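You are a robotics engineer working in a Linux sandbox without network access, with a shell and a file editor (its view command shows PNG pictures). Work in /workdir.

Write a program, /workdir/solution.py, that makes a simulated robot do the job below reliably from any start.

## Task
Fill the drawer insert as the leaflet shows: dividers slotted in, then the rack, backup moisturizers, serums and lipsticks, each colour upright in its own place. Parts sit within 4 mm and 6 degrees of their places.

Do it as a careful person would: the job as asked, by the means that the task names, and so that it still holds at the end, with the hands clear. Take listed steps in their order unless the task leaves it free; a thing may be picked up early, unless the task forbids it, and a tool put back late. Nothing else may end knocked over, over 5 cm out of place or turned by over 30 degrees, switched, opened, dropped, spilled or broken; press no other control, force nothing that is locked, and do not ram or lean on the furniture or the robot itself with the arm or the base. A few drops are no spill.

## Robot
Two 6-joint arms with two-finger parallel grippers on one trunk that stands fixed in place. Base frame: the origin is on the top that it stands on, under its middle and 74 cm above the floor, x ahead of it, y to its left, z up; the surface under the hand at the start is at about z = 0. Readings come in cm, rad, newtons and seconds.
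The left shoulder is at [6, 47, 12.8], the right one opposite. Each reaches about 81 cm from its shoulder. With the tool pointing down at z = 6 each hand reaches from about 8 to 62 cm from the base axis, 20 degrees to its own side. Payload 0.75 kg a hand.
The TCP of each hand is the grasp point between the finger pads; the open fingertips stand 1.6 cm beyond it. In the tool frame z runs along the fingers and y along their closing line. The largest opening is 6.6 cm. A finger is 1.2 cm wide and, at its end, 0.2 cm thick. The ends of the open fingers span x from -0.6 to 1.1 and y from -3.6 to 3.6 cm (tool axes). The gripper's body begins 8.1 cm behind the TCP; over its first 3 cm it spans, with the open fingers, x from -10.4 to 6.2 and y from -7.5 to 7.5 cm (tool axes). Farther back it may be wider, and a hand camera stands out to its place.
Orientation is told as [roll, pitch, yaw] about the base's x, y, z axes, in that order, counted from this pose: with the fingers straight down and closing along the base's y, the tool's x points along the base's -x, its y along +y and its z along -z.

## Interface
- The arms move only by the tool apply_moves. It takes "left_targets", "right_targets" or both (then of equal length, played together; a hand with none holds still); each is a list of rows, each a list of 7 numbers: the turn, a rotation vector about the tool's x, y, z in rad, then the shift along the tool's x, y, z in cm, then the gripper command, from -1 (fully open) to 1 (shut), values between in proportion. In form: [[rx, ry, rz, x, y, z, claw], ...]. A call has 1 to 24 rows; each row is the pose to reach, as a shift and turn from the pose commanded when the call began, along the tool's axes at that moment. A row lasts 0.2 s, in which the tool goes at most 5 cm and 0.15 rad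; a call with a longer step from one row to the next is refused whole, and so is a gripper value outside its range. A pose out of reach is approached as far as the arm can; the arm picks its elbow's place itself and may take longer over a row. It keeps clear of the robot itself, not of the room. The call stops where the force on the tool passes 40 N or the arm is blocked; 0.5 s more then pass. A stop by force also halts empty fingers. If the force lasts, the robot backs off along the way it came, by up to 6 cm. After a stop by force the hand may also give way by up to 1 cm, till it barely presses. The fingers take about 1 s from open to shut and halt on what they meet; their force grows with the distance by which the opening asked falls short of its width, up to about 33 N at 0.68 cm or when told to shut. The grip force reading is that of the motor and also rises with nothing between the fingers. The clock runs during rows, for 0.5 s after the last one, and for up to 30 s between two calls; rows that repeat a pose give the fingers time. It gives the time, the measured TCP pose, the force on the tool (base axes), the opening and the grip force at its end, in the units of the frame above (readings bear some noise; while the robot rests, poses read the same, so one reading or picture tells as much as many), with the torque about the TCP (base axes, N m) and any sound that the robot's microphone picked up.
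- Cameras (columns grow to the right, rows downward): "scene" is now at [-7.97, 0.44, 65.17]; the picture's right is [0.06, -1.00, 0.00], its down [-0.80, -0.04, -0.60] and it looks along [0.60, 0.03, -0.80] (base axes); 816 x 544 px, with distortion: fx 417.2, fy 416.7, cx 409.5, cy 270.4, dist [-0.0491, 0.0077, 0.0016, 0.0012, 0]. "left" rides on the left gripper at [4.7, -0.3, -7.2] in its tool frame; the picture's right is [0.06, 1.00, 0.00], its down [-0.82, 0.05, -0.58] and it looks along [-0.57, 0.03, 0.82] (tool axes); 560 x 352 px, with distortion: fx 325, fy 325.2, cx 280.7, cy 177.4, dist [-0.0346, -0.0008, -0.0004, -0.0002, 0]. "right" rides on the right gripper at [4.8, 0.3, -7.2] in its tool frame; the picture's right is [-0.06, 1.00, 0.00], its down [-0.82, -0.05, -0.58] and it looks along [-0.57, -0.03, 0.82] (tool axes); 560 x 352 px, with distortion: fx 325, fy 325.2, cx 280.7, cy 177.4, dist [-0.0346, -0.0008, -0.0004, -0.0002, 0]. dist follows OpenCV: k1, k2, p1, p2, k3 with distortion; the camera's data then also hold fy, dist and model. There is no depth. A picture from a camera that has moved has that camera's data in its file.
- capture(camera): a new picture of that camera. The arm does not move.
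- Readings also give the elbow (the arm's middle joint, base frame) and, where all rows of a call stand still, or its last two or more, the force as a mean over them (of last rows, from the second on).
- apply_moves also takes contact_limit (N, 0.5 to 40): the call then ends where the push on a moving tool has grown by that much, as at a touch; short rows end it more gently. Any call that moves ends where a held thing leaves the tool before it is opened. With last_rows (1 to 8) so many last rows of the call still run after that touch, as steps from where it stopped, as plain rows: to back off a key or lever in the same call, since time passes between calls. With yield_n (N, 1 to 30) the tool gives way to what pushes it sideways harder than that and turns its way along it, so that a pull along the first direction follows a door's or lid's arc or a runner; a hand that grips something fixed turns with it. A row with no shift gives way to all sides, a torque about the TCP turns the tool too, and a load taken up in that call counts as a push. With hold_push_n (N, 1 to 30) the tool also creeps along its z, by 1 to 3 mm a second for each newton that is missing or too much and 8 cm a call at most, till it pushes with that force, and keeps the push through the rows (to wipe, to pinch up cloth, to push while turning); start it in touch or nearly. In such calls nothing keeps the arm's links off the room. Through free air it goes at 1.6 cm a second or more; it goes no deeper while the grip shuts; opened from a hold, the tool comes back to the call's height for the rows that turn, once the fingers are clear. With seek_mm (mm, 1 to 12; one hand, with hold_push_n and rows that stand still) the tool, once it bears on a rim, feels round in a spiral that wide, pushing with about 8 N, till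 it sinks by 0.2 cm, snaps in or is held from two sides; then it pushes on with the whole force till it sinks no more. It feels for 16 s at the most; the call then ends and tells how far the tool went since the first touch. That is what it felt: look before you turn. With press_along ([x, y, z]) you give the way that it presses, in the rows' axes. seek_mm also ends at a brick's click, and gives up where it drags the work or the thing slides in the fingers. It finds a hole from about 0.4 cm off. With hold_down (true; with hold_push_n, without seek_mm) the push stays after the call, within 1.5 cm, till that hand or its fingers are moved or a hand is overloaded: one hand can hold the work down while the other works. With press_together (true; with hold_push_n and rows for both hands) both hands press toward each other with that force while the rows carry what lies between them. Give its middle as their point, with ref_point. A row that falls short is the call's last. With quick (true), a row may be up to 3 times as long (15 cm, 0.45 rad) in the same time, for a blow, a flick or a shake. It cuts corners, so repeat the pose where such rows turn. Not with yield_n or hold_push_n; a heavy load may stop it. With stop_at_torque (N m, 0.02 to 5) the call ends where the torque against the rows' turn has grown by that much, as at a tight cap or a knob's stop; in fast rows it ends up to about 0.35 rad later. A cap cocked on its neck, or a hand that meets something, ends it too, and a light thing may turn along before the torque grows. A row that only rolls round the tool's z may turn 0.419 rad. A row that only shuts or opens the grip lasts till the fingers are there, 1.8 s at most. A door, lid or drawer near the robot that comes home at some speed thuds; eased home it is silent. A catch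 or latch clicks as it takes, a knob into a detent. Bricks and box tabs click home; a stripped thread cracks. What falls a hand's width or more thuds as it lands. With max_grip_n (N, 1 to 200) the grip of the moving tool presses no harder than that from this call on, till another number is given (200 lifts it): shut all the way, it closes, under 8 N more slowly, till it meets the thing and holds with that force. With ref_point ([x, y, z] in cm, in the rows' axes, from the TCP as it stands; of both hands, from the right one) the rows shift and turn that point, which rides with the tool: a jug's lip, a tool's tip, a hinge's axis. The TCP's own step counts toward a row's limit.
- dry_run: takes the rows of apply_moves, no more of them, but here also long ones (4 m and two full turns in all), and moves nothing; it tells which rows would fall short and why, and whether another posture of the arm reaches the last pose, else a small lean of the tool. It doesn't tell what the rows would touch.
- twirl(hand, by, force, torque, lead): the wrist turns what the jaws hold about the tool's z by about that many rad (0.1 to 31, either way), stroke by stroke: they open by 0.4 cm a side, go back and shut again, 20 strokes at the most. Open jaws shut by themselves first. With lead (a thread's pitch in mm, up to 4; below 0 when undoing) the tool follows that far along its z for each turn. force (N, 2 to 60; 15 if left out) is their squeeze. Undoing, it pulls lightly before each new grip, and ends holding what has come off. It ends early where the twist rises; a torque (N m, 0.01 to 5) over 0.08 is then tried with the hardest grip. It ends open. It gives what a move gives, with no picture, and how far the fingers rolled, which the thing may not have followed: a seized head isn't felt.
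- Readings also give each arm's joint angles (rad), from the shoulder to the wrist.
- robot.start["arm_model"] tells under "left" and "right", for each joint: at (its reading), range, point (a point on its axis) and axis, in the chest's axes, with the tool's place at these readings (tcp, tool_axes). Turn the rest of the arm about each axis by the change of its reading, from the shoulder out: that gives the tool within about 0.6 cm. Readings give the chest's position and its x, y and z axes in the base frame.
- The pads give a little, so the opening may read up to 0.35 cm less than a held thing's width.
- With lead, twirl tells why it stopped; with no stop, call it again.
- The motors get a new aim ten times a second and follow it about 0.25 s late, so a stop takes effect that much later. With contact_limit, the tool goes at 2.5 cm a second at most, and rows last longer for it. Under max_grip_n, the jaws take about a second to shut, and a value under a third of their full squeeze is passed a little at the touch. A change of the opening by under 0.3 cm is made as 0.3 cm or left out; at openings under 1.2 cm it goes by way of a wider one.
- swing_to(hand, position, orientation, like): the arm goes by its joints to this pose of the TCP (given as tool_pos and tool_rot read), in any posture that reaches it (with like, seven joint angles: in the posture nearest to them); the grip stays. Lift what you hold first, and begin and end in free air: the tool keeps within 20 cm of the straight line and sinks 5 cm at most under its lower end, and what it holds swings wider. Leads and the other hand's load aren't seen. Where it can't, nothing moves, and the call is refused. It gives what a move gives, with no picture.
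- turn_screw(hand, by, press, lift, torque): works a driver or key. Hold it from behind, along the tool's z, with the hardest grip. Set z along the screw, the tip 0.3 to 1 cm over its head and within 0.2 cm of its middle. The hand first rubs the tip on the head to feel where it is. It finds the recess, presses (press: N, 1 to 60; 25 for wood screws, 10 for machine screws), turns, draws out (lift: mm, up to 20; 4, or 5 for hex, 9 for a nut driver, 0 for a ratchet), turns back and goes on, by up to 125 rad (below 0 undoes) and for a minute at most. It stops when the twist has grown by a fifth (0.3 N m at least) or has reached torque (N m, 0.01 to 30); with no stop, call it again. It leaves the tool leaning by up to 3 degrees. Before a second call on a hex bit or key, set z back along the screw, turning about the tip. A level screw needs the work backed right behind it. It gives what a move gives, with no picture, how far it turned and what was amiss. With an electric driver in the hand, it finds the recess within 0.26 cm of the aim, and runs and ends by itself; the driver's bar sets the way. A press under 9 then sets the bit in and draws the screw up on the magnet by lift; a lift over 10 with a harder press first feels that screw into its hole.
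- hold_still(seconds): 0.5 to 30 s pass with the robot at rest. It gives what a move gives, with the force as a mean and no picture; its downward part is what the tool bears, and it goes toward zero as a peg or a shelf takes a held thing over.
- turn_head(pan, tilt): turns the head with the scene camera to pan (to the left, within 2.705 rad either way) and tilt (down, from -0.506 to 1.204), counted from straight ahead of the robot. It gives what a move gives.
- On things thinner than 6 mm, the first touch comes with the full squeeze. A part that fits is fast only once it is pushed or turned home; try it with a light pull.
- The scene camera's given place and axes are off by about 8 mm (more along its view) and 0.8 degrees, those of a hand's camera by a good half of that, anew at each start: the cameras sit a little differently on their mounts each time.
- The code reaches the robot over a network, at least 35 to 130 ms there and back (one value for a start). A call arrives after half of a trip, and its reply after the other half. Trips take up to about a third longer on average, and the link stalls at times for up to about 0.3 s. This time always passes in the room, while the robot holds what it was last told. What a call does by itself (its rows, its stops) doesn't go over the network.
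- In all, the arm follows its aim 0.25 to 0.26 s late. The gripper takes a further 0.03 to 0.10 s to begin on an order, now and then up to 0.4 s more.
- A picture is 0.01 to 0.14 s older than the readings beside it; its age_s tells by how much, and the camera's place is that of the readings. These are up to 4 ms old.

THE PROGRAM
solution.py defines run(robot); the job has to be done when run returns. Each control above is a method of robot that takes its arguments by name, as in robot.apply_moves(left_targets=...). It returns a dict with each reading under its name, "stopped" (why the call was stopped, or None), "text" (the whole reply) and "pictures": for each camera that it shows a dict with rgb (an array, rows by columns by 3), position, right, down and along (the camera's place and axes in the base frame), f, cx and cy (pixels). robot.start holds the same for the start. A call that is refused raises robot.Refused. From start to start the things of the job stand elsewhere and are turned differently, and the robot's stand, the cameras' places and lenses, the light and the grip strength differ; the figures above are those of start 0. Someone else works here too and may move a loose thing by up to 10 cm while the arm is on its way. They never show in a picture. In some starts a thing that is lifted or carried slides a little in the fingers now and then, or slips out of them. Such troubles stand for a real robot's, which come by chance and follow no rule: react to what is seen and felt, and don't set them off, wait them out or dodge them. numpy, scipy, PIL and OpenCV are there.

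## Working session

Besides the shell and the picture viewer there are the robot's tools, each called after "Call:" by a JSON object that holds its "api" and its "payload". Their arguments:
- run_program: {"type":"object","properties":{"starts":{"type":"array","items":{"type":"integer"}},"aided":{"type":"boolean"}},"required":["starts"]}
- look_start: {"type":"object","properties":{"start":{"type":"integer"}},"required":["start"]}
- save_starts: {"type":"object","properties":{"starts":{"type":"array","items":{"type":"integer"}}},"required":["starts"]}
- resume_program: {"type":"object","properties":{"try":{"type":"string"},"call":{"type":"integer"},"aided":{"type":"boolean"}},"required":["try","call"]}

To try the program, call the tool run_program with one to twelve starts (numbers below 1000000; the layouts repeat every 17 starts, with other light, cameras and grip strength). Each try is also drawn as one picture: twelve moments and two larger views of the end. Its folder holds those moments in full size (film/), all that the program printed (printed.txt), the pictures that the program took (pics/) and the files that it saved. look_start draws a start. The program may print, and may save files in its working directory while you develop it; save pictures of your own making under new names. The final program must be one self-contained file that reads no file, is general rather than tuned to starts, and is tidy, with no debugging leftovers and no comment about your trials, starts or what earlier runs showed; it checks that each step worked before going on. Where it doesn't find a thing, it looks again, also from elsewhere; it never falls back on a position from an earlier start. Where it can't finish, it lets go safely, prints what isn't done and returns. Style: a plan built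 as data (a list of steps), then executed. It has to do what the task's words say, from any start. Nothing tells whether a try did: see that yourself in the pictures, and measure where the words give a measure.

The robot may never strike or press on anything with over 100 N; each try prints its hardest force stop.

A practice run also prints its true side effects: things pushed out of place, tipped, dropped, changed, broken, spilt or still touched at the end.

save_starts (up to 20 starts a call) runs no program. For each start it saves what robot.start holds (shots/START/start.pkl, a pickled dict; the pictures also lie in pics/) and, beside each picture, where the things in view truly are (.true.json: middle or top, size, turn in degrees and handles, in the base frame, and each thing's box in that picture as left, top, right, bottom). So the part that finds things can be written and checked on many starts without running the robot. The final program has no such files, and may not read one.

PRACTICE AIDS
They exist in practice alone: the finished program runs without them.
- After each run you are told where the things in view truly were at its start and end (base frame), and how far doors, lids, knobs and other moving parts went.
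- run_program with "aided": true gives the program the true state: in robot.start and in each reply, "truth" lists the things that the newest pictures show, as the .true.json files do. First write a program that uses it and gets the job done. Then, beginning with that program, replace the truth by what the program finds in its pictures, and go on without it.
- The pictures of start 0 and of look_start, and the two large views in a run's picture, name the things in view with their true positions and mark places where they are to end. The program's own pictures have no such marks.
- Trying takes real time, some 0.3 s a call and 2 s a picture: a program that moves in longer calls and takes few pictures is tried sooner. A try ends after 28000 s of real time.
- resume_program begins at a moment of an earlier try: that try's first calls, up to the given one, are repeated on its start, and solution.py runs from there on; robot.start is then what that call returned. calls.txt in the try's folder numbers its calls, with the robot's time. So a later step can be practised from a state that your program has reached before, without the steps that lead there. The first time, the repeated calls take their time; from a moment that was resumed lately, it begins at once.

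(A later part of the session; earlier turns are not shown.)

```bash
cd /workdir && cat src/g_arm.py src/h_world.py
```

```text
# ----------------------------------------------------------------------------
# Moving an arm
# ----------------------------------------------------------------------------

FOOT_DOUBT = spread((0.55, 0.3, 0.15), (0.003, 0.005, 0.007))
JOINT_DOUBT = spread((0.009, 0.007, 0.006), (0.04, 0.03, 0.045))
FLEX_DOUBT = spread(0.1, 0.004)
FLEX_REACH = 1.0
MOUNT_DOUBT = spread((0.35, 0.35, 0.45), 0.006)

# Friction: how far a joint's aim has to lead it, upward and downward.
LEAD_UP = np.array([0.003, 0.006, 0.008, 0.002, 0.004, 0.003])
LEAD_DOWN = np.array([-0.003, -0.02, -0.006, -0.002, -0.005, -0.003])
LEAD_REST = (LEAD_UP + LEAD_DOWN) / 2
STILL = 0.002
# Coming from here, each joint has taken up its friction in the way that it does on the way down.
RUN_UP = np.array([0.01, -0.035, -0.02, 0.01, 0.055, 0.012])
ROWS_PER_CALL, ROW_SHIFT, ROW_TURN = 24, 4.0, 0.12
WRIGGLES = 4.5


class Trouble(Exception):
    """Something didn't go as planned; the step may be tried again."""


class OutOfReach(Trouble):
    """The arm can't take up a pose."""


class Arm:
    def __init__(self, robot, beliefs, side):
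        self.robot, self.side, self.sign = robot, side, np.sign(SHOULDERS[side][1])
        self.joints = Joints(Frame(beliefs, None, pose(SHOULDERS[side]), FOOT_DOUBT), side, JOINT_DOUBT)
        self.tool = Frame(beliefs, self.joints, doubt=FLEX_DOUBT)
        mount = inverse(read_pose(robot.start, side)) @ told_pose(robot.start['pictures'][side])
        self.camera = Frame(beliefs, self.tool, mount, MOUNT_DOUBT)
        self.fingers = {s: Frame(beliefs, self.tool, shape=shape) for s, shape in FINGERS.items()}
        self.read(robot.start)
        self.aim, self.sag, self.claw, self.load, self.grip = self.q, np.zeros(6), -1.0, None, None

    @property
    def q(self):
        return self.joints.q

    def read(self, reply):
        for frame in self.camera.beliefs.frames:
            if frame.parent is self.camera:
                frame.attach(None)
        q = backward(self.side, read_pose(reply, self.side))
        kept = np.exp(-norm(q - self.q) / FLEX_REACH)
        self.tool.local = nudged(pose(), kept * offset(self.tool.local, pose()))
        self.tool.fade(kept, FLEX_DOUBT)
        self.joints.q = q
        self.gap, self.force = reply[self.side + '_finger_gap'], np.array(reply[self.side + '_ft_force'])
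        for s, finger in self.fingers.items():
            finger.local = finger_pose(s, self.gap)

    def tool_at(self, q):
        """Where the tool truly is at these joint readings."""
        return self.joints.at(q) @ self.tool.local

    def solve(self, T):
        """The joint readings at which the tool truly is at T."""
        return self.joints.solve(T @ inverse(self.tool.local))

    def parts(self, q=None, gap=None):
        q = self.q if q is None else q
        return arm_parts(self.side, q + self.joints.local, self.tool_at(q), self.gap if gap is None else gap)

    def skin(self, q, gap=None, whole=False):
        """Points on the hand and the forearm, or on the whole arm."""
        upper, fore, _ = links(self.side, q + self.joints.local)
        parts = [apply(self.tool_at(q), hand_skin(self.gap if gap is None else gap)), apply(fore, LIMBS[1].skin(2.0))]
        return np.concatenate(parts + [apply(upper, LIMBS[0].skin(2.0))] * whole)

    def _row(self, start, aim):
        T = inverse(forward(self.side, start)) @ forward(self.side, aim)
        return np.r_[rot_log(T[:3, :3]), T[:3, 3], self.claw].tolist()

    def _send(self, aims):
        """Plays joint aims as rows, in as few calls as the limits allow."""
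        aims = list(aims)
        while aims:
            start, rows = self.aim, []
            while aims and len(rows) < ROWS_PER_CALL and (not rows or norm(rows[-1][:3]) < 2.2):
                step = offset(forward(self.side, aims[0]), forward(self.side, self.aim))
                share = 1 / np.ceil(max(norm(step[:3]) / ROW_SHIFT, norm(step[3:]) / ROW_TURN, 1))
                self.aim = aims.pop(0) if share == 1 else self.aim + share * (aims[0] - self.aim)
                rows.append(self._row(start, self.aim))
            try:
                reply = self.robot.apply_moves(**{self.side + '_targets': rows})
            except self.robot.Refused as refusal:
                self.aim = start
                raise Trouble(f'a move of the {self.side} arm was refused: {refusal}')
            self.read(reply)
            note('move', self.side, len(rows), self.aim, self.q, self.gap, self.force, reply['stopped'], reply['text'])  #DBG
            if reply['stopped']:
                self.aim = self.q
                raise Trouble(f'the {self.side} arm was stopped: {reply["stopped"]}')
            if 'out of reach' in reply['text']:
                self.aim = self.q + LEAD_REST
                raise OutOfReach(f'the {self.side} arm fell short')

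    def can_follow(self, path):
        """Asks the robot whether the arm gets along a path without meeting the robot's own body."""
        rows, last = [], np.zeros(3)
        for k in np.linspace(0, len(path) - 1, min(len(path), ROWS_PER_CALL)).round().astype(int):
            row = self._row(self.aim, path[k])
            last = min((row[:3] - turns * 2 * np.pi * unit(row[:3]) for turns in (0, 1)), key=lambda w: norm(w - last))
            rows.append(last.tolist() + row[3:])
        try:
            reply = self.robot.dry_run(**{self.side + '_targets': rows})
        except self.robot.Refused:
            return True
        note('DRY', self.side, reply['text'][:300].replace('\n', ' '))  #DBG
        return 'would meet the robot' not in reply['text']

    def follow(self, path):
        """Follows a path of joint readings, with the aims leading by the joints' friction and sag."""
        aims, anchor, lead = [], self.q.copy(), LEAD_REST.copy()
        for q in path:
            change = q - anchor
            pull = np.clip(change / STILL, -1, 1)
            moving = np.abs(pull) == 1
            lead = np.where(moving | (np.abs(lead - LEAD_REST) < (LEAD_UP - LEAD_REST) * 0.999),
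                            LEAD_REST + pull * (LEAD_UP - LEAD_REST), lead)
            anchor = np.where(moving, q, anchor)
            aims.append(q + lead + self.sag)
        self._send(aims)

    def approach(self, T, learn):
        """Comes down to a pose in free air, always in the same way; a share of the miss is put down to sag."""
        q = self.solve(T)
        self.follow(self.sweep(q + RUN_UP) + [q + share * RUN_UP for share in (1.0, 0.7, 0.45, 0.25, 0.1, 0.0)])
        self.sag = np.clip(self.sag + learn * (q - self.q), -0.03, 0.03)

    def line(self, T, pace):
        """A straight, eased path of the tool, at about pace cm a row."""
        start = self.tool.T
        step = offset(T, start)
        count = int(np.ceil(max(norm(step[:3]), 25 * norm(step[3:])) / pace + 0.5))
        return [self.solve(nudged(start, step * t)) for t in eased(count)]

    def wriggle(self, T, radius):
        """A slow path of the tool that winds around the straight one."""
        start, t = self.tool.T, np.arange(1, ROWS_PER_CALL + 1) / ROWS_PER_CALL
        turn, width = 2 * np.pi * WRIGGLES * t, radius * np.clip(np.minimum(8 * t, 7 - 8 * t), 0, 1)
        asides = np.c_[np.cos(turn), np.sin(turn), 0 * t] * width[:, None]
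        return [self.solve(shifted(nudged(start, offset(T, start) * min(1.1 * share, 1)), aside)) for share, aside in zip(t, asides)]

    def sweep(self, q, start=None):
        """An eased path by the joints."""
        start = self.q if start is None else start
        poses = [forward(self.side, start + t * (q - start)) for t in np.linspace(0, 1, 7)]
        steps = np.array([offset(b, a) for a, b in zip(poses, poses[1:])])
        length = np.sum(np.maximum(np.linalg.norm(steps[:, :3], axis=1) / ROW_SHIFT, np.linalg.norm(steps[:, 3:], axis=1) / ROW_TURN))
        return [start + t * (q - start) for t in eased(int(1.15 * length + 2.5))]

    def lift(self, rise):
        self.follow(self.line(withdrawn(self.tool.T, rise), 1.0))

    def set_gap(self, gap):
        self.claw = float(np.clip(1 - 2 * gap / FULL_GAP, -1, 1))
        self._send([self.aim] * 2)


def withdrawn(tool, distance):
    """A tool pose moved up along the faces of its fingers."""
    return shifted(tool, distance * unit(UP - tool[2, 1] * tool[:3, 1]))


def eased(count):
    """Shares of a way, in steps that grow at first and shrink at last."""
    speed = np.minimum(np.minimum(np.arange(count) + 1, count - np.arange(count)), 3)
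    return np.cumsum(speed) / speed.sum()


# ----------------------------------------------------------------------------
# The world as the robot believes it to be
# ----------------------------------------------------------------------------

HEAD_DOUBT = spread(0.9, 0.013)
SHOT_DOUBT = spread(0.025, 0.001)
SHOTS_KEPT, SEARCH_ROUNDS = 20, 4
# The support of a thing's edges below which it is taken not to be there, and above which it surely is.
LEAST_SUPPORT, GOOD_SUPPORT = 0.33, 0.5

Match = namedtuple('Match', 'sound merit support T beliefs')


class Thing(Frame):
    def __init__(self, beliefs, name, kind):
        super().__init__(beliefs, shape=KINDS[kind].build(name))
        self.name, self.kind, self.found, self.placed = name, kind, False, None
        self.doubted, self.least_support = False, LEAST_SUPPORT

    @property
    def middle(self):
        return apply(self.T, self.shape.middle)

    @property
    def fallen(self):
        """Whether it is a divider or the rack, and lies on its side."""
        return bool(KINDS[self.kind].turns) and abs(self.T[2, 1]) > 0.7

    def put(self, T):
        """Takes another pose, with the same doubt."""
        self.local = squared(self.local @ inverse(self.T) @ T)


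class World:
    def __init__(self, robot):
        self.robot, self.beliefs, self.random = robot, Beliefs(), np.random.default_rng(0)
        self.arms = {side: Arm(robot, self.beliefs, side) for side in SHOULDERS}
        self.things = {name: Thing(self.beliefs, name, kind) for name, kind in INVENTORY}
        self.mat, self.insert, self.rack = (self.things[name] for name in ('mat', 'insert', 'rack'))
        self.head, self.unexplored, self.room = Frame(self.beliefs), True, pose((36.0, 0.0, 0.0))
        self.shots, self.barred, self.asked = [Frame(self.beliefs) for _ in range(SHOTS_KEPT)], [], {}

    def forget(self, beliefs):
        self.beliefs.restore(beliefs)
        for thing in self.things.values():
            thing.found = thing.doubted = False

    def other(self, arm):
        return next(other for other in self.arms.values() if other is not arm)

    def known(self, without=()):
        return [thing for thing in self.things.values() if thing.found and thing not in without]

    def resting(self, without=()):
        return self.known([self.mat, *without, *(arm.load for arm in self.arms.values())])

    def in_doubt(self):
        return [thing for thing in self.resting() if thing.doubted]

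    def of_kind(self, kind):
        return [thing for thing in self.things.values() if thing.kind == kind]

    def skins(self, without=()):
        """Points all over the things that rest on the table or the mat."""
        return np.concatenate([apply(t.T, t.shape.skin(0.25)) for t in self.resting(without)] + [[(0.0, 0.0, -9.0)]])

    def ground(self, xy):
        """The height of the table, the mat or the insert's floor at these places."""
        level = np.zeros(len(xy))
        for thing, half, height in ((self.mat, MAT_HALF, MAT_HEIGHT), (self.insert, INNER, FLOOR)):
            if thing.found:
                T = thing.T
                level[np.all(np.abs((xy - T[:2, 3]) @ T[:2, :2]) < half, 1)] = T[2, 3] + height
        return level

    @property
    def wall(self):
        return self.room[1, 3] + WALL

    def fixtures(self):
        return [Placed(shape, self.room) for shape in FURNITURE] + [Placed(shape, pose()) for shape in FEET]

    def aim_head(self, pan, tilt):
        self.robot.turn_head(pan=pan, tilt=tilt)
        self.robot.hold_still(seconds=0.5)
        self.head.reset(told_pose(self.robot.capture(camera='scene')['pictures']['scene']), HEAD_DOUBT)

    def look(self, *cameras):
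        views = []
        for camera in cameras:
            picture = self.robot.capture(camera=camera)['pictures'][camera]
            note('PIC', camera, '-')  #DBG
            self.shots.append(self.shots.pop(0))
            self.shots[-1].reset(pose(), SHOT_DOUBT, self.arms[camera].camera if camera in self.arms else self.head)
            views.append(View(picture, self.shots[-1], camera, {side: (arm.q, arm.gap) for side, arm in self.arms.items()}))
        return views

    def scene(self, view, without=()):
        """The placed shapes that a view shows: the things first."""
        shapes = [Placed(thing.shape, thing.T) for thing in self.known(without)]
        shapes += [Placed(TABLE, self.room)] + self.fixtures()
        for side, (q, gap) in view.postures.items():
            arm = self.arms[side]
            tool = view.T @ inverse(arm.camera.local) if side == view.camera else arm.tool_at(q)
            shapes += arm_parts(side, q + arm.joints.local, tool, gap)
        return shapes

    def fit(self, views, things, rounds=3, tries=1):
        """Fits things to views; of several tries the best is kept."""
        pairs, before, results = list(product(views, things)), self.beliefs.save(), []
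        for seed in range(tries):
            self.beliefs.restore(before)
            fit = Fit(self.beliefs, pairs, self.scene, rounds, seed)
            results.append((fit.support()[0], fit, self.beliefs.save()))
        _, fit, after = max(results, key=lambda result: result[0])
        self.beliefs.restore(after)
        return fit

    def weigh(self, views, thing, others, guesses):
        """Fits a thing from each guess (pose, doubt) and keeps the first, unless another is clearly better.

        Returns the support of its edges."""
        before, results = self.beliefs.save(), []
        for T, doubt in guesses:
            self.beliefs.restore(before)
            thing.put(T)
            thing.loosen(doubt)
            fit = self.fit(views, dict.fromkeys([thing, *others]))
            note('WATCH', thing.name, '/'.join('%.2f(%d)' % fit.support(thing, v) for v in views), 'all %.2f' % fit.support()[0], 'moved', norm(fit.moved))  #DBG
            results.append((fit.merit(thing, 0.3 + 0.03 * bool(results)), fit.support(thing)[0], self.beliefs.save()))
        _, support, after = max(results, key=lambda result: result[0])
        self.beliefs.restore(after if support > 0.7 * LEAST_SUPPORT else before)
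        return support

    def support(self, views, thing, step=3.0):
        """For points on a thing's visible edges, how well the views bear them out where the thing is believed to be."""
        each = [np.zeros(0)]
        for edges in (Edges(view, thing, self.scene(view), step) for view in views):
            if len(edges):
                edges.search(4)
                each.append(edges.support())
        return np.concatenate(each)

    def review(self, views):
        """Puts in doubt each loose thing whose place is in plain sight but doesn't show it."""
        for thing in self.resting():
            each = [] if thing.placed or thing.kind in HOLDERS else self.support(views, thing)
            if len(each) >= 20 and each.mean() < thing.least_support:
                note('ASTRAY', thing.name, each.mean(), len(each))  #DBG
                thing.doubted, thing.least_support = True, 0.6 * each.mean()

    def check_way_round(self, thing, views):
        """Turns a thing end for end, and a fallen one also over, if its edges fit better so."""
        pivot, merits = pose(thing.shape.middle * UP), []
        flips = [(1, 1, 1), (-1, -1, 1)] + [(1, -1, -1), (-1, 1, -1)] * int(thing.fallen)
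        choices = [thing.local @ pivot @ pose(R=np.diag(flip)) @ inverse(pivot) for flip in flips]
        for thing.local in choices:
            merits.append(np.sum(self.support(views, thing, 1.0) - 0.45))
        note('SEARCH', 'WAY', thing.name, np.round(merits, 1))  #DBG
        thing.local = choices[int(np.argmax(merits))]

    def _rest_doubt(self, thing, T, propped):
        """How far a thing may be from a guess: if it lies level, or if it is propped up."""
        corners, size = apply(T, thing.shape.skin(2.0))[:, :2], thing.shape.radius
        yaw, tilt = min(0.25, 0.8 / size), min(0.25, 0.4 * (1 + propped) / size)
        if propped or np.ptp(self.ground(np.r_[corners + 0.4, corners - 0.4])) > 0.1:
            doubt = spread(0.4, (tilt, tilt, yaw))
        else:
            doubt = spread((0.4, 0.4, 0.03), (0.004, 0.004, yaw))
        if thing.kind == 'rack' and not propped:
            doubt[:3, :3] += np.outer(T[:3, 0], T[:3, 0]) * (0.3 * HOLE_PITCH) ** 2
        return doubt

    def fit_mat(self, views, T):
        """The mat's edges are rounded, so they aren't allowed to correct the cameras."""
        before, self.mat.found = self.beliefs.save(), True
        self.mat.reset(T, spread((0.8, 2.5, 0.0), (0.0, 0.0, 0.02)))
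        support = self.fit(views, [self.mat], 4).support()[0]
        T = self.mat.T
        self.beliefs.restore(before)
        self.mat.reset(T, spread(0.0, 0.0))
        self.mat.found, self.room = support > 0.15, pose(T[:3, 3])
        note('SEARCH', 'mat', T[:2, 3], support)  #DBG

    def _search_holder(self, holder, views, evidences):
        """A holder is easiest to find together with its dividers, as long as none has been taken out."""
        filled = not any(thing.placed for thing in self.of_kind(HOLDERS[holder.kind].holds))
        bare, holder.shape = holder.shape, holder_shape(HOLDERS[holder.kind], filled)
        self._search(holder, views, evidences)
        holder.shape = bare

    def _free_slots(self, thing):
        slots = [self.things[name].T @ pose((0, y, 0)) for name, holder in HOLDERS.items()
                 if holder.holds == thing.kind and self.things[name].found for y in holder.slots]
        return [T for T in slots if all(norm(other.T[:3, 3] - T[:3, 3]) > 1.5 for other in self.of_kind(thing.kind) if other.found)]

    def _search(self, thing, views, evidences, askew=False):
        """Looks for one thing. Of the likely poses, the one whose colours and edges fit best is taken."""
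        search = Search(thing.shape, KINDS[thing.kind], evidences, self.ground, self.random)
        before, results, taken = self.beliefs.save(), [], cKDTree(self.skins([thing]))

        def attempt(T, propped=False, expected=False):
            self.beliefs.restore(before)
            doubt = self._rest_doubt(thing, T, propped)
            thing.reset(T, doubt)
            support, count = self.fit(views, [thing], tries=3 if thing in (self.insert, self.rack) else 1).support()
            thing.unpin(T, doubt)
            gain, area = search.score(thing.T)
            if np.mean(taken.query(apply(thing.T, thing.shape.skin(1.0)), distance_upper_bound=0.4)[0] < 0.4) > 0.4:
                support = gain = 0.0
            elif expected and norm(offset(thing.T, T)[:3]) < 0.8:
                gain = max(gain, 0.2 * area)
            rate = gain / max(area, 1.0)
            merit = 0.3 * gain + (support - 0.3) * count * np.clip(0.4 + 3 * rate, 0.2, 1.0)
            sound = count >= 12 and rate > 0.02 and support + 0.25 * min(rate, 1.0) > 0.6 or count >= 100 and support > 0.75
            note('ATTEMPT', thing.name, apply(T, thing.shape.middle), thing.middle, thing.T[2, 2], heading(thing.T[:3, 0] + thing.T[:3, 2]), support, count, rate, merit)  #DBG
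            results.append(Match(sound, merit - propped * (0.04 * abs(merit) + 6), support, thing.T, self.beliefs.save()))
            results.sort(key=lambda match: -match.merit - 6 * match.sound)

        thing.found = True
        for T in self._free_slots(thing):
            attempt(T, expected=True)
        for _ in range(SEARCH_ROUNDS):
            least = 0.5 * search.score(search.poses[0])[0]
            likely = search.poses[:1] + [T for T in search.poses[1:4] if search.score(T)[0] >= least]
            for T in likely:
                attempt(T)
            for T in search.twins(results[0].T):
                attempt(T)
            if askew and least > 0 and results[0].support < 0.65:
                for T in likely[:3]:
                    attempt(search.askew(T), propped=True)
                for T in search.twins(results[0].T):
                    attempt(T, propped=True)
            if least <= 0 or results[0].sound and results[0].support > GOOD_SUPPORT:
                break
            search.dismiss(likely)
        T = results[0].T
        if thing is self.insert:
            results.clear()
        if not results or results[0].support < 0.55:
            attempt(T, propped=True)
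        best = results[0]
        thing.found, thing.doubted = best.sound, best.sound and best.support < GOOD_SUPPORT
        self.beliefs.restore(best.beliefs if thing.found else before)
        note('SEARCH', thing.name, thing.found, thing.middle, f'tilt {np.degrees(angle_between(thing.T[:3, 2], UP)):.0f} sup {best.support:.2f}', np.round([r[1] for r in results]))  #DBG

    def find(self, things, views, askew=False):
        """Looks for things all over the table. Returns those that weren't found."""
        for thing in things:
            thing.found, thing.placed, thing.least_support = False, None, LEAST_SUPPORT
        evidences = None
        for thing in things:
            evidences = evidences or [Evidence(view, self.scene(view)) for view in views]
            if thing is self.mat:
                self.fit_mat(views, Search(thing.shape, KINDS['mat'], evidences, self.ground, self.random).poses[0])
            elif thing.kind in HOLDERS:
                self._search_holder(thing, views, evidences)
            else:
                self._search(thing, views, evidences, askew and thing is not self.insert)
            if thing in (self.mat, self.insert):
                evidences = None
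            elif thing.found:
                for evidence in evidences:
                    evidence.add(Placed(thing.shape, thing.T))
        return [thing for thing in things if not thing.found]
```

```bash
cd /workdir && cat src/i_motion.py src/j_survey.py src/k_a_places.py
```

```text
# ----------------------------------------------------------------------------
# Getting about without touching anything
# ----------------------------------------------------------------------------

TALLEST = 11.0
ARM_GAP = 3.5
WRIST_REACH = 59.3
ELBOW_ROOM = 5.0


class Obstacles:
    """Distances from points to the things that stand around. Where one is missing, it may be anywhere."""

    def __init__(self, world, without=()):
        points = world.skins(without)
        self.world, self.tree, self.top = world, cKDTree(points), points[:, 2].max()
        self.fixed = cKDTree(np.concatenate([apply(T, shape.skin(1.0)) for shape, T in world.fixtures()]))

    def clearance(self, points, most=2.5):
        near = points[points[:, 2] < self.top + most]
        return min(self.tree.query(near, distance_upper_bound=most)[0].min(initial=most),
                   self.fixture_clearance(points, most + 0.3) - 0.3, self.world.wall - points[:, 1].max())

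    def fixture_clearance(self, points, most):
        return float(min(most, self.fixed.query(points, distance_upper_bound=most)[0].min()))

    def headroom(self, points):
        """How far the points are above the ground, or above all that may stand there unseen."""
        if self.world.unexplored:
            return float(points[:, 2].min() - TALLEST)
        low = points[points[:, 2] < points[:, 2].min() + 2.0]
        return float(np.min(low[:, 2] - self.world.ground(low[:, :2])))


def elbow_excess(world, arm, q):
    """By how much the upper arm leans back too far towards the wall."""
    room = world.wall - ELBOW_ROOM - SHOULDERS[arm.side][1]
    return max(0.0, -np.arcsin(min(1.0, room / (UPPER_ARM[2] * max(-np.sin(q[0]), 0.01)))) - q[1])


def off_wall(world, arm, q):
    return q + elbow_excess(world, arm, q) * np.array([0, 1, -1, 0, 0, 0])


def reachable(world, arm, q, margin=0.03):
    return leeway(q) > margin and q[2] < 2.8 and not elbow_excess(world, arm, q)


def raised(arm, q, rise):
    """The joints for the tool that much higher; it gives way towards the shoulder where the reach ends."""
    T = shifted(arm.tool_at(q), rise * UP)
    w = T[:3, 3] - WRIST * T[:3, 2] - SHOULDERS[arm.side]
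    reach = max(WRIST_REACH, norm(w - rise * UP))
    excess = max(0.0, np.hypot(w[0], w[1]) - np.sqrt(max(reach ** 2 - w[2] ** 2, 1.0)))
    return np.clip(arm.solve(shifted(T, -excess * unit(w * [1, 1, 0]))), JOINT_LOW, JOINT_HIGH)


def moving_points(arm, q, whole=False):
    """Points on the arm and on what it holds."""
    points = [arm.skin(q, whole=whole)]
    if arm.load is not None:
        points.append(apply(arm.tool_at(q) @ arm.load.local, arm.load.shape.skin(0.6)))
    return np.concatenate(points)


class Sweep:
    """The room that an arm takes up at some joint readings."""

    def __init__(self, arm, qs):
        self.tree = cKDTree(np.concatenate([moving_points(arm, q, whole=True)[::2] for q in qs]))

    def distance(self, arm, qs):
        """How near the other arm comes to it along a path."""
        return min(self.tree.query(moving_points(arm, q, whole=True)[::3], distance_upper_bound=8.0)[0].min() for q in qs)


def route(world, arm, goal):
    """The lowest clear path to these joints: straight up, across by the joints, and straight down.

    A divider goes high over everything, since it easily swings in the fingers."""
    obstacles = Obstacles(world)

    def room(q):
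        points = moving_points(arm, q)
        return min(obstacles.clearance(points), obstacles.headroom(points))

    def climb(q, level):
        rise = level - moving_points(arm, q)[:, 2].min()
        return [q] + [off_wall(world, arm, raised(arm, q, rise * t)) for t in eased(int(rise / 3.0 + 2.0)) if rise > 0.5]

    low = arm.load is not None and not arm.load.kind.endswith('divider')
    for level in (0.0, 5.0, 7.5) * low + (TALLEST, 13.5, 16.0, 20.0, 25.0, 31.0):
        up, down = climb(arm.q, level), climb(goal, level)
        across = [up[-1]] + [off_wall(world, arm, q) for q in arm.sweep(down[-1], up[-1])]
        probes = [(a + b) / 2 for a, b in zip(across, across[1:])] + across
        if all(room(q) > 1.8 for q in probes) and all(room(q) > min(room(way[0]) - 0.2, 1.0) for way in (up, down) for q in way):
            return up[1:] + (across if len(up) > 1 else across[1:]) + (down[::-1] if len(down) > 1 else [])
    raise OutOfReach(f'no clear way for the {arm.side} arm')


def travel(world, arm, goal, ahead=()):
    """Takes an arm to these joints. The other one first makes way for that, and for the joints that lie ahead."""
    path = route(world, arm, goal)
    other = world.other(arm)
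    if Sweep(other, [other.q]).distance(arm, path + list(ahead)) < ARM_GAP:
        rest(world, other)
    if Sweep(other, [other.q]).distance(arm, path + list(ahead)) < 0.5 * ARM_GAP:
        raise OutOfReach('the arms are in the way of each other')
    if not arm.can_follow(path + list(ahead)):
        raise OutOfReach(f'the {arm.side} arm has no room to get there')
    arm.sag = 0.5 * arm.sag
    arm.follow(path)


def outward(arm, p, lean=0.0, turn=0.0):
    """A tool pose that faces away from the shoulder, with the fingers leaning outward."""
    return pose(p, rot_z(heading(p - SHOULDERS[arm.side]) + turn) @ rot_y(-lean) @ TOOL_DOWN)


def rest_joints(arm):
    return backward(arm.side, outward(arm, SHOULDERS[arm.side] * [1.0, 0.9, 0.0] + [17.0, 0.0, 28.0]))


def rest(world, arm):
    if norm(arm.q - rest_joints(arm)) > 0.2:
        arm.follow(route(world, arm, rest_joints(arm)))


def viewpoints(world, arm, target, distance, tilt, turn):
    """Joints at which the hand's camera looks at a point, about so far tilted from straight down."""
    obstacles, target = Obstacles(world), np.asarray(target, float)
    for more, share in product((0.0, 0.15, 0.3), (1.0, 0.6)):
        R = outward(arm, target, tilt + more - angle_between(arm.camera.local[:3, 2], UP), turn * share)[:3, :3]
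        camera = pose(R=R) @ arm.camera.local
        for reach in distance * np.array([1.0, 1.1, 0.9, 1.2, 1.35]):
            q = arm.solve(pose(target - reach * camera[:3, 2] - camera[:3, 3], R))
            if reachable(world, arm, q, 0.05):
                points = arm.skin(q)
                if obstacles.headroom(points) > 2.0 and obstacles.clearance(points, 4.0) >= 4.0:
                    yield q
# ----------------------------------------------------------------------------
# Getting to know the arms and the table
# ----------------------------------------------------------------------------

# The head's pan and tilt for one try after another, and the least support that the insert's edges must then get.
HEAD_AIMS = (((0.0, 0.95), 0.62), ((0.1, 0.85), 0.55), ((-0.1, 1.05), 0.4))
ROUGHLY_SEEN = spread(0.25, 0.006)

# Views for the left arm, mirrored for the right one: (distance, tilt, turn) and (x, y) of what is looked at.
INSERT_VIEWS = ((32.0, 0.6, 0.0), (32.0, 0.7, 0.7), (34.0, 0.85, -0.5))
TABLE_VIEWS = (((42.0, 22.0), (32.0, 0.6, -0.7)), ((36.0, 40.0), (36.0, 0.3, 0.3)), ((20.0, 14.0), (36.0, 0.5, 0.0)))
FURTHER_VIEWS = (((40.0, 46.0), (30.0, 0.25, -0.8)), ((26.0, 30.0), (30.0, 0.2, 1.0)), ((14.0, 24.0), (30.0, 0.3, 0.0)),
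                 ((46.0, 14.0), (30.0, 0.3, 0.3)))
CLOSE_VIEWS = ((24.0, 0.3, 0.6), (26.0, 0.6, -0.6))
INSPECTION_VIEW = (32.0, 0.6, -0.6)


def nearby(world, thing):
    return [t for t in world.known([world.mat]) if norm(t.middle - thing.middle) < 4.0 + t.shape.radius]


def look_from(world, arm, target, how):
    """Takes a picture of a point with the hand's camera, if the arm can."""
    distance, tilt, turn = how
    for q in islice(viewpoints(world, arm, target, distance, tilt, turn * arm.sign), 3):
        try:
            travel(world, arm, q)
        except OutOfReach:
            continue
        return world.look(arm.side)
    return []


def look_around(world, arm, stations):
    views = []
    for (x, y), how in stations:
        views += look_from(world, arm, (x, y * arm.sign, 2.0), how)
    rest(world, arm)
    return views


def free_arms(world):
    return [arm for arm in world.arms.values() if arm.load is None]


def look_closely(world, point):
    """Pictures of a point from several sides, by the nearest free hand that can take them."""
    for arm in sorted(free_arms(world), key=lambda arm: norm(SHOULDERS[arm.side] - point)):
        views = [view for how in CLOSE_VIEWS for view in look_from(world, arm, point, how)]
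        if views:
            return views
    return []


def look_over(world):
    """A picture from the head with both arms out of the way."""
    for arm in world.arms.values():
        rest(world, arm)
    return world.look('scene')


def confirm(world, thing, views):
    """Fits a thing to close views. Tells whether it is about where it was believed to be."""
    guesses = [(thing.T, spread(0.15, 0.01)), (thing.T, spread((0.6, 0.6, 0.2), min(0.1, 0.6 / thing.shape.radius)))]
    there = world.weigh(views, thing, nearby(world, thing), guesses) > GOOD_SUPPORT
    if there and (thing.fallen or KINDS[thing.kind].turns == 1) and not thing.placed:
        world.check_way_round(thing, views)
    return there


def search(world, things):
    """Looks for things: where they were, then where the head seems to see them, and then all around."""
    views = []
    for thing in things:
        if thing.found:
            views = look_closely(world, thing.middle)
            thing.found = bool(views) and confirm(world, thing, views)
    for stations in ((), TABLE_VIEWS, FURTHER_VIEWS):
        missing = [thing for thing in things if not thing.found]
        if missing:
            world.unexplored = True
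            around = [view for arm in free_arms(world) for view in look_around(world, arm, stations)]
            world.find(missing, (around or views) + look_over(world), askew=True)
            for thing in world.known():
                if thing in missing:
                    views = look_closely(world, thing.middle) + world.look('scene')
                    if not confirm(world, thing, views):
                        world.find([thing], views, askew=True)
    world.unexplored = not all(thing.found for thing in world.things.values())
    for thing in things:
        thing.doubted = False


def calibrate(world, arm):
    """Learns where the camera sits on the hand from the fingers, and where the arm truly is from the insert."""
    seen = []
    for how in INSERT_VIEWS:
        views = look_from(world, arm, world.insert.middle + SHOULDERS[arm.side] * [0.0, 0.1, 0.0], how)
        if views and not seen:
            for gap in (4.3, 2.3, FULL_GAP):
                arm.set_gap(gap)
                views = world.look(arm.side)
                fit = world.fit(views, arm.fingers.values())
                note('FINGERS', arm.side, fit.support())  #DBG
        if views:
            fit = world.fit(views, [world.insert], 4, 3 if seen else 12)
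            note('SEARCH', 'CALIBRATE', arm.side, *fit.support(), norm(fit.moved), arm.joints.local)  #DBG
            seen += views
    return seen


def level_insert(world):
    """Takes in that the insert lies flat on the mat, unless it is seen to be propped up."""
    insert = world.insert
    flat = pose(np.r_[insert.T[:2, 3], MAT_HEIGHT], rot_z(heading(insert.T[:3, 0])))
    miss = offset(flat, insert.T)[2:5]
    note('SEARCH', 'LEVEL', miss, np.sqrt(np.diag(world.beliefs.doubt(insert))[2:5]))  #DBG
    if norm(miss[1:]) < 0.02:
        world.beliefs.observe(insert.jacobian()[2:5], miss, np.diag([0.04, 0.003, 0.003]) ** 2)


def take_bearings(world):
    """Finds the insert and calibrates the arms, afresh with another aim of the head if the pictures disagree.

    Returns the hands' views of the insert, and those of the table."""
    blank = world.beliefs.save()
    for (pan, tilt), least in HEAD_AIMS:
        world.forget(blank)
        world.aim_head(pan, tilt)
        if not world.find([world.mat, world.insert], look_over(world)):
            world.insert.loosen(ROUGHLY_SEEN)
            close, views = [], []
            for arm in world.arms.values():
                close += calibrate(world, arm)
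                views += look_around(world, arm, TABLE_VIEWS)
            world.check_way_round(world.insert, close)
            note('SEARCH', 'BEARINGS', np.array([world.support([view], world.insert).mean() for view in close]), world.support(close, world.insert).mean())  #DBG
            if close and world.support(close, world.insert).mean() > least:
                return close, views
    raise Trouble('the insert on its mat is not to be seen')


def survey(world):
    close, views = take_bearings(world)
    level_insert(world)
    views += world.look('scene')
    world.fit(views, [world.insert], tries=3)
    world.fit_mat(views, world.mat.T)
    world.find([thing for thing in world.things.values() if not thing.found], views)
    for thing in world.known():
        if thing.kind.endswith('divider'):
            world.fit(close, [thing])
        if thing.kind == 'short divider':
            world.check_way_round(thing, close + views)
    checkpoint(world, 'survey')  #DBG
    search(world, [thing for thing in world.things.values() if thing.doubted or not thing.found])
# ----------------------------------------------------------------------------
# Where the leaflet puts the parts
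# ----------------------------------------------------------------------------

CELLS = (10.65, 3.55, -3.55, -10.65)
LONG_ROWS, SHORT_ROW, JAR_ROW, SERUM_ROW, RACK_ROW = (2.81, -3.18), 2.74, 6.25, -0.16, -6.85
ACROSS = rot_z(np.pi / 2)


class Place(namedtuple('Place', 'base seat entry')):
    """A thing's pose in the frame of a base, and the height above it at which the thing first meets walls."""

    def at(self, rise):
        return self.base.T @ shifted(self.seat, rise * UP)


def in_insert(world, x, y, R=None):
    return Place(world.insert, pose((x, y, SEAT), R), RIM - SEAT)


def in_rack(world, hole):
    return Place(world.rack, pose((hole * HOLE_PITCH, 0.0, HOLE_FLOOR)), RACK_HEIGHT - HOLE_FLOOR)


def in_holder(world, kind):
    """The slots for a divider: in both bars of its own holder, and for a short one also in either bar of the long holder."""
    places = []
    for name, holder in HOLDERS.items():
        if world.things[name].found and (kind == holder.holds or kind == 'short divider'):
            middles = (0.0,) if kind == holder.holds else (holder.bars, -holder.bars)
            places += [Place(world.things[name], pose((x, y, 0.0), rot_z(yaw)), HOLDER_HEIGHT)
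                       for x, y, yaw in product(middles, holder.slots, (0.0, np.pi)[:3 - KINDS[kind].turns])]
    return places


def on_mat(world, T):
    return Place(world.mat, inverse(world.mat.T) @ T, 0.0)


def is_free(world, thing, place):
    return cKDTree(world.skins([thing, place.base])).query(apply(place.at(0.0), thing.shape.skin(0.6)), distance_upper_bound=1.0)[0].min() > 0.6
```

```bash
cd /workdir && cat src/k_grasps.py src/l_a_watching.py
```

```text
# ----------------------------------------------------------------------------
# Choosing an arm and a grasp
# ----------------------------------------------------------------------------

# The thing's width, the opening to approach with, how far the tips pass a spot, the spots (x, z),
# how far above its seat the thing is let go, how much a leaning hand hinders fitting it,
# the turns about its length from a grasp from above, and by how much the tips may graze what it lies on.
Grip = namedtuple('Grip', 'width opening depth spots drop fuss rolls graze', defaults=(0.0, 0.0, (0.0,), 0.0))
GRIPS = {
    'long divider': Grip(2 * DIVIDER_HALF, 1.8, 0.7, ((-1.2, 1.6), (1.2, 1.6)), fuss=8.0),
    'short divider': Grip(2 * DIVIDER_HALF, 1.8, 0.7, ((-2.6, 1.7), (-1.9, 1.7), (2.4, 1.7), (3.2, 1.7)), fuss=40.0),
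    'rack': Grip(2 * RACK_HALF[1], 6.2, 0.6, ((0.0, 3.4), (0.0, 3.6)), drop=0.6),
    'jar': Grip(5.4, FULL_GAP, 0.7, ((0.0, 3.95), (0.0, 4.25)), drop=0.05),
    'serum': Grip(3.58, 5.0, 0.7, ((0.0, 4.1),)),
    'lipstick': Grip(1.84, 3.2, 0.35, ((0.0, 5.2),), drop=0.1),
}
SIDES = (-np.pi / 2, np.pi / 2)
FALLEN_GRIPS = {
    'long divider': Grip(DIVIDER_HEIGHT, 4.2, 0.22, ((-3.5, 1.4), (3.5, 1.4)), rolls=SIDES, graze=0.5),
    'short divider': Grip(DIVIDER_HEIGHT, 4.2, 0.22, ((-3.0, 1.4), (3.0, 1.4)), rolls=SIDES, graze=0.5),
    'rack': Grip(RACK_HEIGHT, 5.8, 0.3, ((-2.6, 2.05), (2.6, 2.05)), rolls=SIDES),
}
# How far the fingers may lean from a thing's axis. Round things may also be grasped lying, if need be by the foot.
LEANS = np.radians([0, 10, 20, 30, 38, 45])
ROUND_LEANS = np.r_[LEANS, np.radians([52, 60, 90, 110, 125])]
FOOT_SPOT, FOOT_LEANS = (0.0, 1.8), np.radians([110, 125])
STEEPEST_LEAN, STEEPEST_ROLL = 1.06, 0.8
ROUND_SPINS = np.radians(np.arange(0, 360, 22.5))
LYING_SPINS = np.radians([-15, -8, 8, 15, 165, 172, 188, 195])
LIFT = 4.5
LEAST_CLEARANCE = 0.2
MOVE_COST = 4.0
FEW_SPOTS, MANY_SPOTS = 3, 10
BARRED_AROUND = np.array([2.0, 2.0, 2.0, 0.45, 0.45, 0.45])

# A hold is a grasp on a thing at one place. T is the thing's pose, turned to whichever of its like sides suits.
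Hold = namedtuple('Hold', 'cost T')
# A move without a place takes a fallen thing up, to be passed to the other hand.
Move = namedtuple('Move', 'cost arm grip grasp start place', defaults=(None,) * 5)
NO_MOVE = Move(np.inf)


@cache
def grasps(thing, grip):
    """Poses of the tool in the thing's frame at which the thing stays clear of the palm."""
    palm, turns = cKDTree(PALM.skin(0.6)), KINDS[thing.kind].turns
    ways = list(product(grip.spots, LEANS if turns else ROUND_LEANS)) + [(FOOT_SPOT, lean) for lean in FOOT_LEANS if not turns]
    poses = [pose((x, 0, z), rot_x(roll) @ rot_z(flip) @ rot_y(signed) @ TOOL_DOWN) @ pose(grip.depth * UP - TIP[:3, 3])
             for ((x, z), lean), roll, flip in product(ways, grip.rolls, (0.0, np.pi) if turns == 1 else (0.0,))
             for signed in sorted({-lean, lean})]
    return [G for G in poses if palm.query(apply(inverse(G), thing.shape.skin(0.6)))[0].min() > 0.8]


def like_poses(thing, T):
    """The poses that can't be told from this one. The first pose of a round thing has its y level."""
    turns = KINDS[thing.kind].turns
    spins = (0.0, np.pi)[:turns] or ROUND_SPINS
    if not turns and T[2, 2] < 0.99:
        T, spins = T @ pose(R=rot_z(np.arctan2(T[2, 1], T[2, 0]))), np.r_[spins, LYING_SPINS]
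    return [T @ pose(R=rot_z(a)) for a in spins]


def effort(world, arm, tool, distance):
    """How awkward it is for an arm to come to a pose from this far away."""
    q, away = arm.solve(tool), arm.solve(withdrawn(tool, distance))
    if not (reachable(world, arm, q, 0.08) and reachable(world, arm, away, 0.05)):
        return np.inf
    return 8 * max(0.0, 1.0 - away[2]) ** 2 + 8 * max(0.0, 0.3 - leeway(q)) ** 2 + 0.12 * (q[5] ** 2 + q[3] ** 2)


@cache
def own_body():
    return cKDTree(np.concatenate([shape.skin(1.0) for shape in FEET]))


class Planner:
    """Finds the cheapest way to bring a thing to a goal, if need be by way of places where it is set down."""

    def __init__(self, world, thing, ignored=(), grip=None):
        self.world, self.thing, self.obstacles = world, thing, Obstacles(world, [thing, *ignored])
        holders = [arm for arm in world.arms.values() if arm.load is thing and not grip]
        self.grip = holders[0].grip if holders else grip or (FALLEN_GRIPS if thing.fallen else GRIPS)[thing.kind]
        self.grasps = [inverse(thing.local)] if holders else grasps(thing, self.grip)
        self.keys = list(product(holders or world.arms.values(), range(len(self.grasps))))
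        self.skin, self._holds = hand_skin(self.grip.opening), {}

    def strain(self, arm, tool):
        """How awkward a pose is for an arm."""
        lean, roll = angle_between(tool[:3, 2], -UP), abs(tool[2, 1])
        if lean > STEEPEST_LEAN or roll > np.sin(STEEPEST_ROLL):
            return np.inf
        if any(other is arm and norm(offset(tool, T) / BARRED_AROUND) < 1 for other, T in self.world.barred):
            return np.inf
        return (lean / 0.6) ** 2 + 12 * roll + effort(self.world, arm, tool, LIFT)

    def crowding(self, tool):
        """How near the open hand comes to anything else."""
        points = apply(withdrawn(tool, self.grip.graze), self.skin)
        low = points[points[:, 2] < 4.0]
        heights = np.r_[low[:, 2] - self.world.ground(low[:, :2]), 9.0]
        clearance = self.obstacles.clearance(points, 1.2)
        if min(clearance, heights.min()) < LEAST_CLEARANCE:
            return np.inf
        return 5 * (1.2 - clearance) ** 2 + 0.3 * (5.0 - self.obstacles.fixture_clearance(points[::4], 5.0)) ** 2

    def clears_robot(self, arm, tool):
        """Near its own body, the robot is asked whether the hand may go there."""
        if own_body().query(apply(tool, self.skin[::4]), distance_upper_bound=6.0)[0].min() > 6.0:
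            return True
        q = arm.solve(tool)
        question = arm, *np.round(q / 0.02)
        if question not in self.world.asked:
            self.world.asked[question] = arm.can_follow(arm.sweep(raised(arm, q, TALLEST))[::3] + [raised(arm, q, LIFT), q + RUN_UP, q])
        return self.world.asked[question]

    def hold(self, T, key):
        if (T.tobytes(), key) not in self._holds:
            arm, grasp = key[0], self.grasps[key[1]]
            best = Hold(np.inf, None)
            for strain, like in sorted(((self.strain(arm, like @ grasp), like) for like in like_poses(self.thing, T)), key=lambda x: x[0]):
                if strain >= best.cost:
                    break
                cost = strain + self.crowding(like @ grasp)
                if cost < best.cost and self.clears_robot(arm, like @ grasp):
                    best = Hold(cost, like)
            self._holds[T.tobytes(), key] = best
        return self._holds[T.tobytes(), key]

    def move(self, start, place):
        """The best way to do it with one grasp. A thing in hand has no start."""
        best, goal = NO_MOVE, place.at(self.grip.drop)
        for key in self.keys:
            there, grasp = self.hold(goal, key), self.grasps[key[1]]
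            cost = MOVE_COST + there.cost + (place.base is self.world.insert) * self.grip.fuss * angle_between(grasp[:3, 2], -UP) ** 2
            if cost < best.cost:
                here = Hold(0.0, None) if start is None else self.hold(start, key)
                if cost + here.cost < best.cost:
                    turned = place._replace(seat=place.seat @ inverse(goal) @ there.T)
                    best = Move(cost + here.cost, key[0], self.grip, grasp, here.T, turned)
        return best

    def first_move(self, place):
        """The first move of the cheapest way, with the cost of the whole way."""
        if self.thing.fallen:
            best = self._to_meeting()
        else:
            best = self._by_way_of(stops(self.world, self.thing, FEW_SPOTS), place)
            if not best.arm and any(self.hold(self.thing.T, key).cost < np.inf for key in self.keys):
                best = self._by_way_of(stops(self.world, self.thing, MANY_SPOTS), place)
        note('MOVE', self.thing.name, best.cost, best.arm and (best.arm.side, best.grasp[:3, 3], best.place and best.place.at(0)[:3, 3]))  #DBG
        return best

    def _to_meeting(self):
        best, meetings = NO_MOVE, Meetings(self.world, self.thing)
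        for arm, k in self.keys:
            hold = self.hold(self.thing.T, (arm, k))
            if hold.cost < best.cost:
                cost = hold.cost + meetings.best(arm, self.grasps[k])[0]
                best = cheapest([best, Move(cost, arm, self.grip, self.grasps[k], hold.T)])
        return best

    def _by_way_of(self, groups, place):
        best, onward = self.move(self.thing.T, place), [(0.0, place)]
        for moves, group in enumerate(groups, 2):
            if best.cost < moves * (MOVE_COST + 0.5):
                break
            group = [(min(cost + self.move(stop.at(0.0), then).cost for cost, then in onward), stop) for stop in group]
            for cost, stop in sorted(group, key=lambda pair: pair[0]):
                if cost + MOVE_COST < best.cost:
                    move = self.move(self.thing.T, stop)
                    best = cheapest([best, move._replace(cost=cost + move.cost)])
                    onward.append((cost, stop))
        return best


# Where a fallen thing is held for the other hand, rolled halfway up, and from how far that hand comes.
MEETINGS = [pose((x, 0.0, 17.0), rot_z(yaw + flip) @ rot_x(roll))
            for x, yaw, flip, roll in product((20.0, 28.0), (-0.5, 0.0, 0.5), (0.0, np.pi), (-np.pi / 4, np.pi / 4))]
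STANDOFF = 11.0


class Meetings:
    """Finds how a thing that is held by its top and bottom is best passed to the other hand, to be set down upright."""

    def __init__(self, world, thing):
        self.world, self.planner = world, Planner(world, thing, grip=GRIPS[thing.kind])
        self.skin, self.places = hand_skin(FALLEN_GRIPS[thing.kind].opening), next(stops(world, thing, FEW_SPOTS))

    def best(self, giver, given):
        """The cost, the thing's pose and the taker's grasp."""
        world, planner, taker = self.world, self.planner, self.world.other(giver)
        hand, giving = cKDTree(apply(given, self.skin)), [effort(world, giver, T @ given, LIFT) for T in MEETINGS]
        choices = [(np.inf, None, None)]
        for k, grasp in enumerate(planner.grasps):
            room = hand.query(apply(grasp, planner.skin), distance_upper_bound=3.0)[0].min(initial=3.0)
            if room > 1.0:
                onward = min([np.inf] + [planner.hold(place.at(planner.grip.drop), (taker, k)).cost for place in self.places])
                choices += [((3.0 - room) ** 2 + onward + cost + effort(world, taker, T @ grasp, STANDOFF), T, grasp)
                            for cost, T in zip(giving, MEETINGS) if cost + onward < np.inf]
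        return min(choices, key=lambda choice: choice[0])


def cheapest(moves):
    return min(moves, key=lambda move: move.cost, default=NO_MOVE)


def free_spots(world, thing, R, count, away_from=None):
    """Level places for a thing that is turned so, with room around them, where both arms reach."""
    grid = np.array(list(product(np.arange(13.0, 34.0, 1.5), np.arange(-25.0, 40.0, 1.5))))
    outline = (thing.shape.skin(2.0) - thing.shape.middle) @ R.T
    outline[:, :2] += 0.8 * unit(outline[:, :2])
    points = (grid[:, None] + outline[:, :2]).reshape(-1, 2)
    levels = world.ground(points).reshape(len(grid), -1)
    others = np.concatenate([world.skins([thing])] + [apply(T, shape.skin(1.0)) for shape, T in world.fixtures()])
    room = cKDTree(others[:, :2]).query(points, distance_upper_bound=6.0)[0].reshape(len(grid), -1).min(1)
    merit = np.minimum(room, 5.0) - 0.08 * np.hypot(grid[:, 0] - 22.0, grid[:, 1])
    merit[(np.ptp(levels, axis=1) > 0.05) | (levels[:, 0] > 1.3 * MAT_HEIGHT) | (room < 0.7)] = -np.inf
    if away_from is not None:
        merit[np.linalg.norm(grid - away_from[:2], axis=1) < 12.0] = -np.inf
    for _ in range(count):
        best = int(np.argmax(merit))
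        if merit[best] > -np.inf:
            yield on_mat(world, pose(np.r_[grid[best], levels[best, 0] - outline[:, 2].min()], R) @ pose(-thing.shape.middle))
        merit[np.linalg.norm(grid - grid[best], axis=1) < 17.0 / np.sqrt(count)] = -np.inf


def stops(world, thing, count, away_from=None):
    """Where a thing may be set down on its way: upright, and before that lying with its foot away from a shoulder."""
    if thing.kind.endswith('divider'):
        yield [place for place in in_holder(world, thing.kind) if is_free(world, thing, place)]
    else:
        yield list(free_spots(world, thing, ACROSS, count, away_from))
    if not KINDS[thing.kind].turns:
        lying_down = KINDS[thing.kind].stances[1].R
        yield [place for shoulder in SHOULDERS.values()
               for place in free_spots(world, thing, rot_z(heading(shoulder - [22.0, 0.0, 0.0])) @ lying_down, count, away_from)]


def last_resorts(world, thing):
    """Where a held thing may be put in any way at all: as it would rest, or else as it hangs."""
    for Rs in ([stance.R for stance in KINDS[thing.kind].stances], [thing.T[:3, :3]]):
        yield [place for R, yaw in product(Rs, np.arange(8) * np.pi / 4) for place in free_spots(world, thing, rot_z(yaw) @ R, 2)]
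# ----------------------------------------------------------------------------
# Watching the work
# ----------------------------------------------------------------------------

STIRRED = spread((0.12, 0.12, 0.02), (0.002, 0.002, 0.008))
SLID = spread((0.06, 0.01, 0.06), (0.004, 0.015, 0.002))
SLIPPED = spread((0.4, 0.02, 0.6), (0.01, 0.12, 0.005))
WATCH_POSTS = list(product((27.0, 34.0), (0.5, 0.8, 1.1), (-1.2, -0.8, -0.4, 0.0, 0.4)))


def corners(thing):
    """The corners of a thing's underside, or two points of its axis if it is round."""
    if not KINDS[thing.kind].turns:
        return np.array([0 * UP, 0.5 * thing.shape.high[2] * UP])
    return np.array(list(product(*zip(thing.shape.low[:2], thing.shape.high[:2]), [0.0])))


class Lookout:
    """Judges from where the other hand best sees a held thing against the base that it goes into."""

    def __init__(self, world, worker, tool, base):
        self.world, self.worker, self.watcher = world, worker, world.other(worker)
        self.held, self.base = Placed(worker.load.shape, tool @ worker.load.local), Placed(base.shape, base.T)
        self.scene = [Placed(t.shape, t.T) for t in world.known([worker.load])] + [self.held] + worker.parts(worker.solve(tool))
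        self.known = np.linalg.inv(spread(0.3, 0.03)) + self._information(worker.side, tool @ worker.camera.local, self.scene)

    def _information(self, camera, T, scene):
        view, parts = View(self.world.robot.start['pictures'][camera], Placed(None, T)), []
        for placed in (self.held, self.base):
            J = Edges(view, placed, scene, 8.0).slopes()[0] @ lever(placed.T[:3, 3] - self.held.T[:3, 3])
            parts.append(J.T @ J * 30 / (30 + len(J)) + 1e-4 * np.eye(6))
        return parts[0] @ np.linalg.solve(sum(parts), parts[1])

    def doubt(self, q):
        """How uncertain the thing's corners are with the watcher at these joints."""
        scene, camera = self.scene + self.watcher.parts(q), self.watcher.tool_at(q) @ self.watcher.camera.local
        cov = np.linalg.inv(self.known + self._information(self.watcher.side, camera, scene)
                            + self._information('scene', self.world.head.T, scene))
        levers = [lever(self.held.T[:3, :3] @ corner)[:3] for corner in corners(self.worker.load)]
        return np.sqrt(max(np.trace(L @ cov @ L.T) for L in levers))

    def take_post(self, corridor, enough):
        """Moves the watcher to a better post, clear of the worker's corridor, unless it sees well enough."""
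        world, watcher, now = self.world, self.watcher, self.doubt(self.watcher.q)
        note('POST', 'now', now, enough)  #DBG
        if now < enough:
            return
        target, taken = apply(self.held.T, self.held.shape.middle), Sweep(self.worker, corridor)
        posts = [q for distance, tilt, turn in WATCH_POSTS
                 for q in islice(viewpoints(world, watcher, target, distance, tilt, turn * watcher.sign), 1)]
        posts = sorted(((self.doubt(q), q) for q in posts if taken.distance(watcher, [q]) > ARM_GAP), key=lambda post: post[0])
        note('POST', np.array([p[0] for p in posts]))  #DBG
        for doubt, q in posts[:4]:
            if doubt < 0.85 * now:
                path = route(world, watcher, q)
                if Sweep(self.worker, [self.worker.q]).distance(watcher, path) > ARM_GAP:
                    return watcher.follow(path)
```

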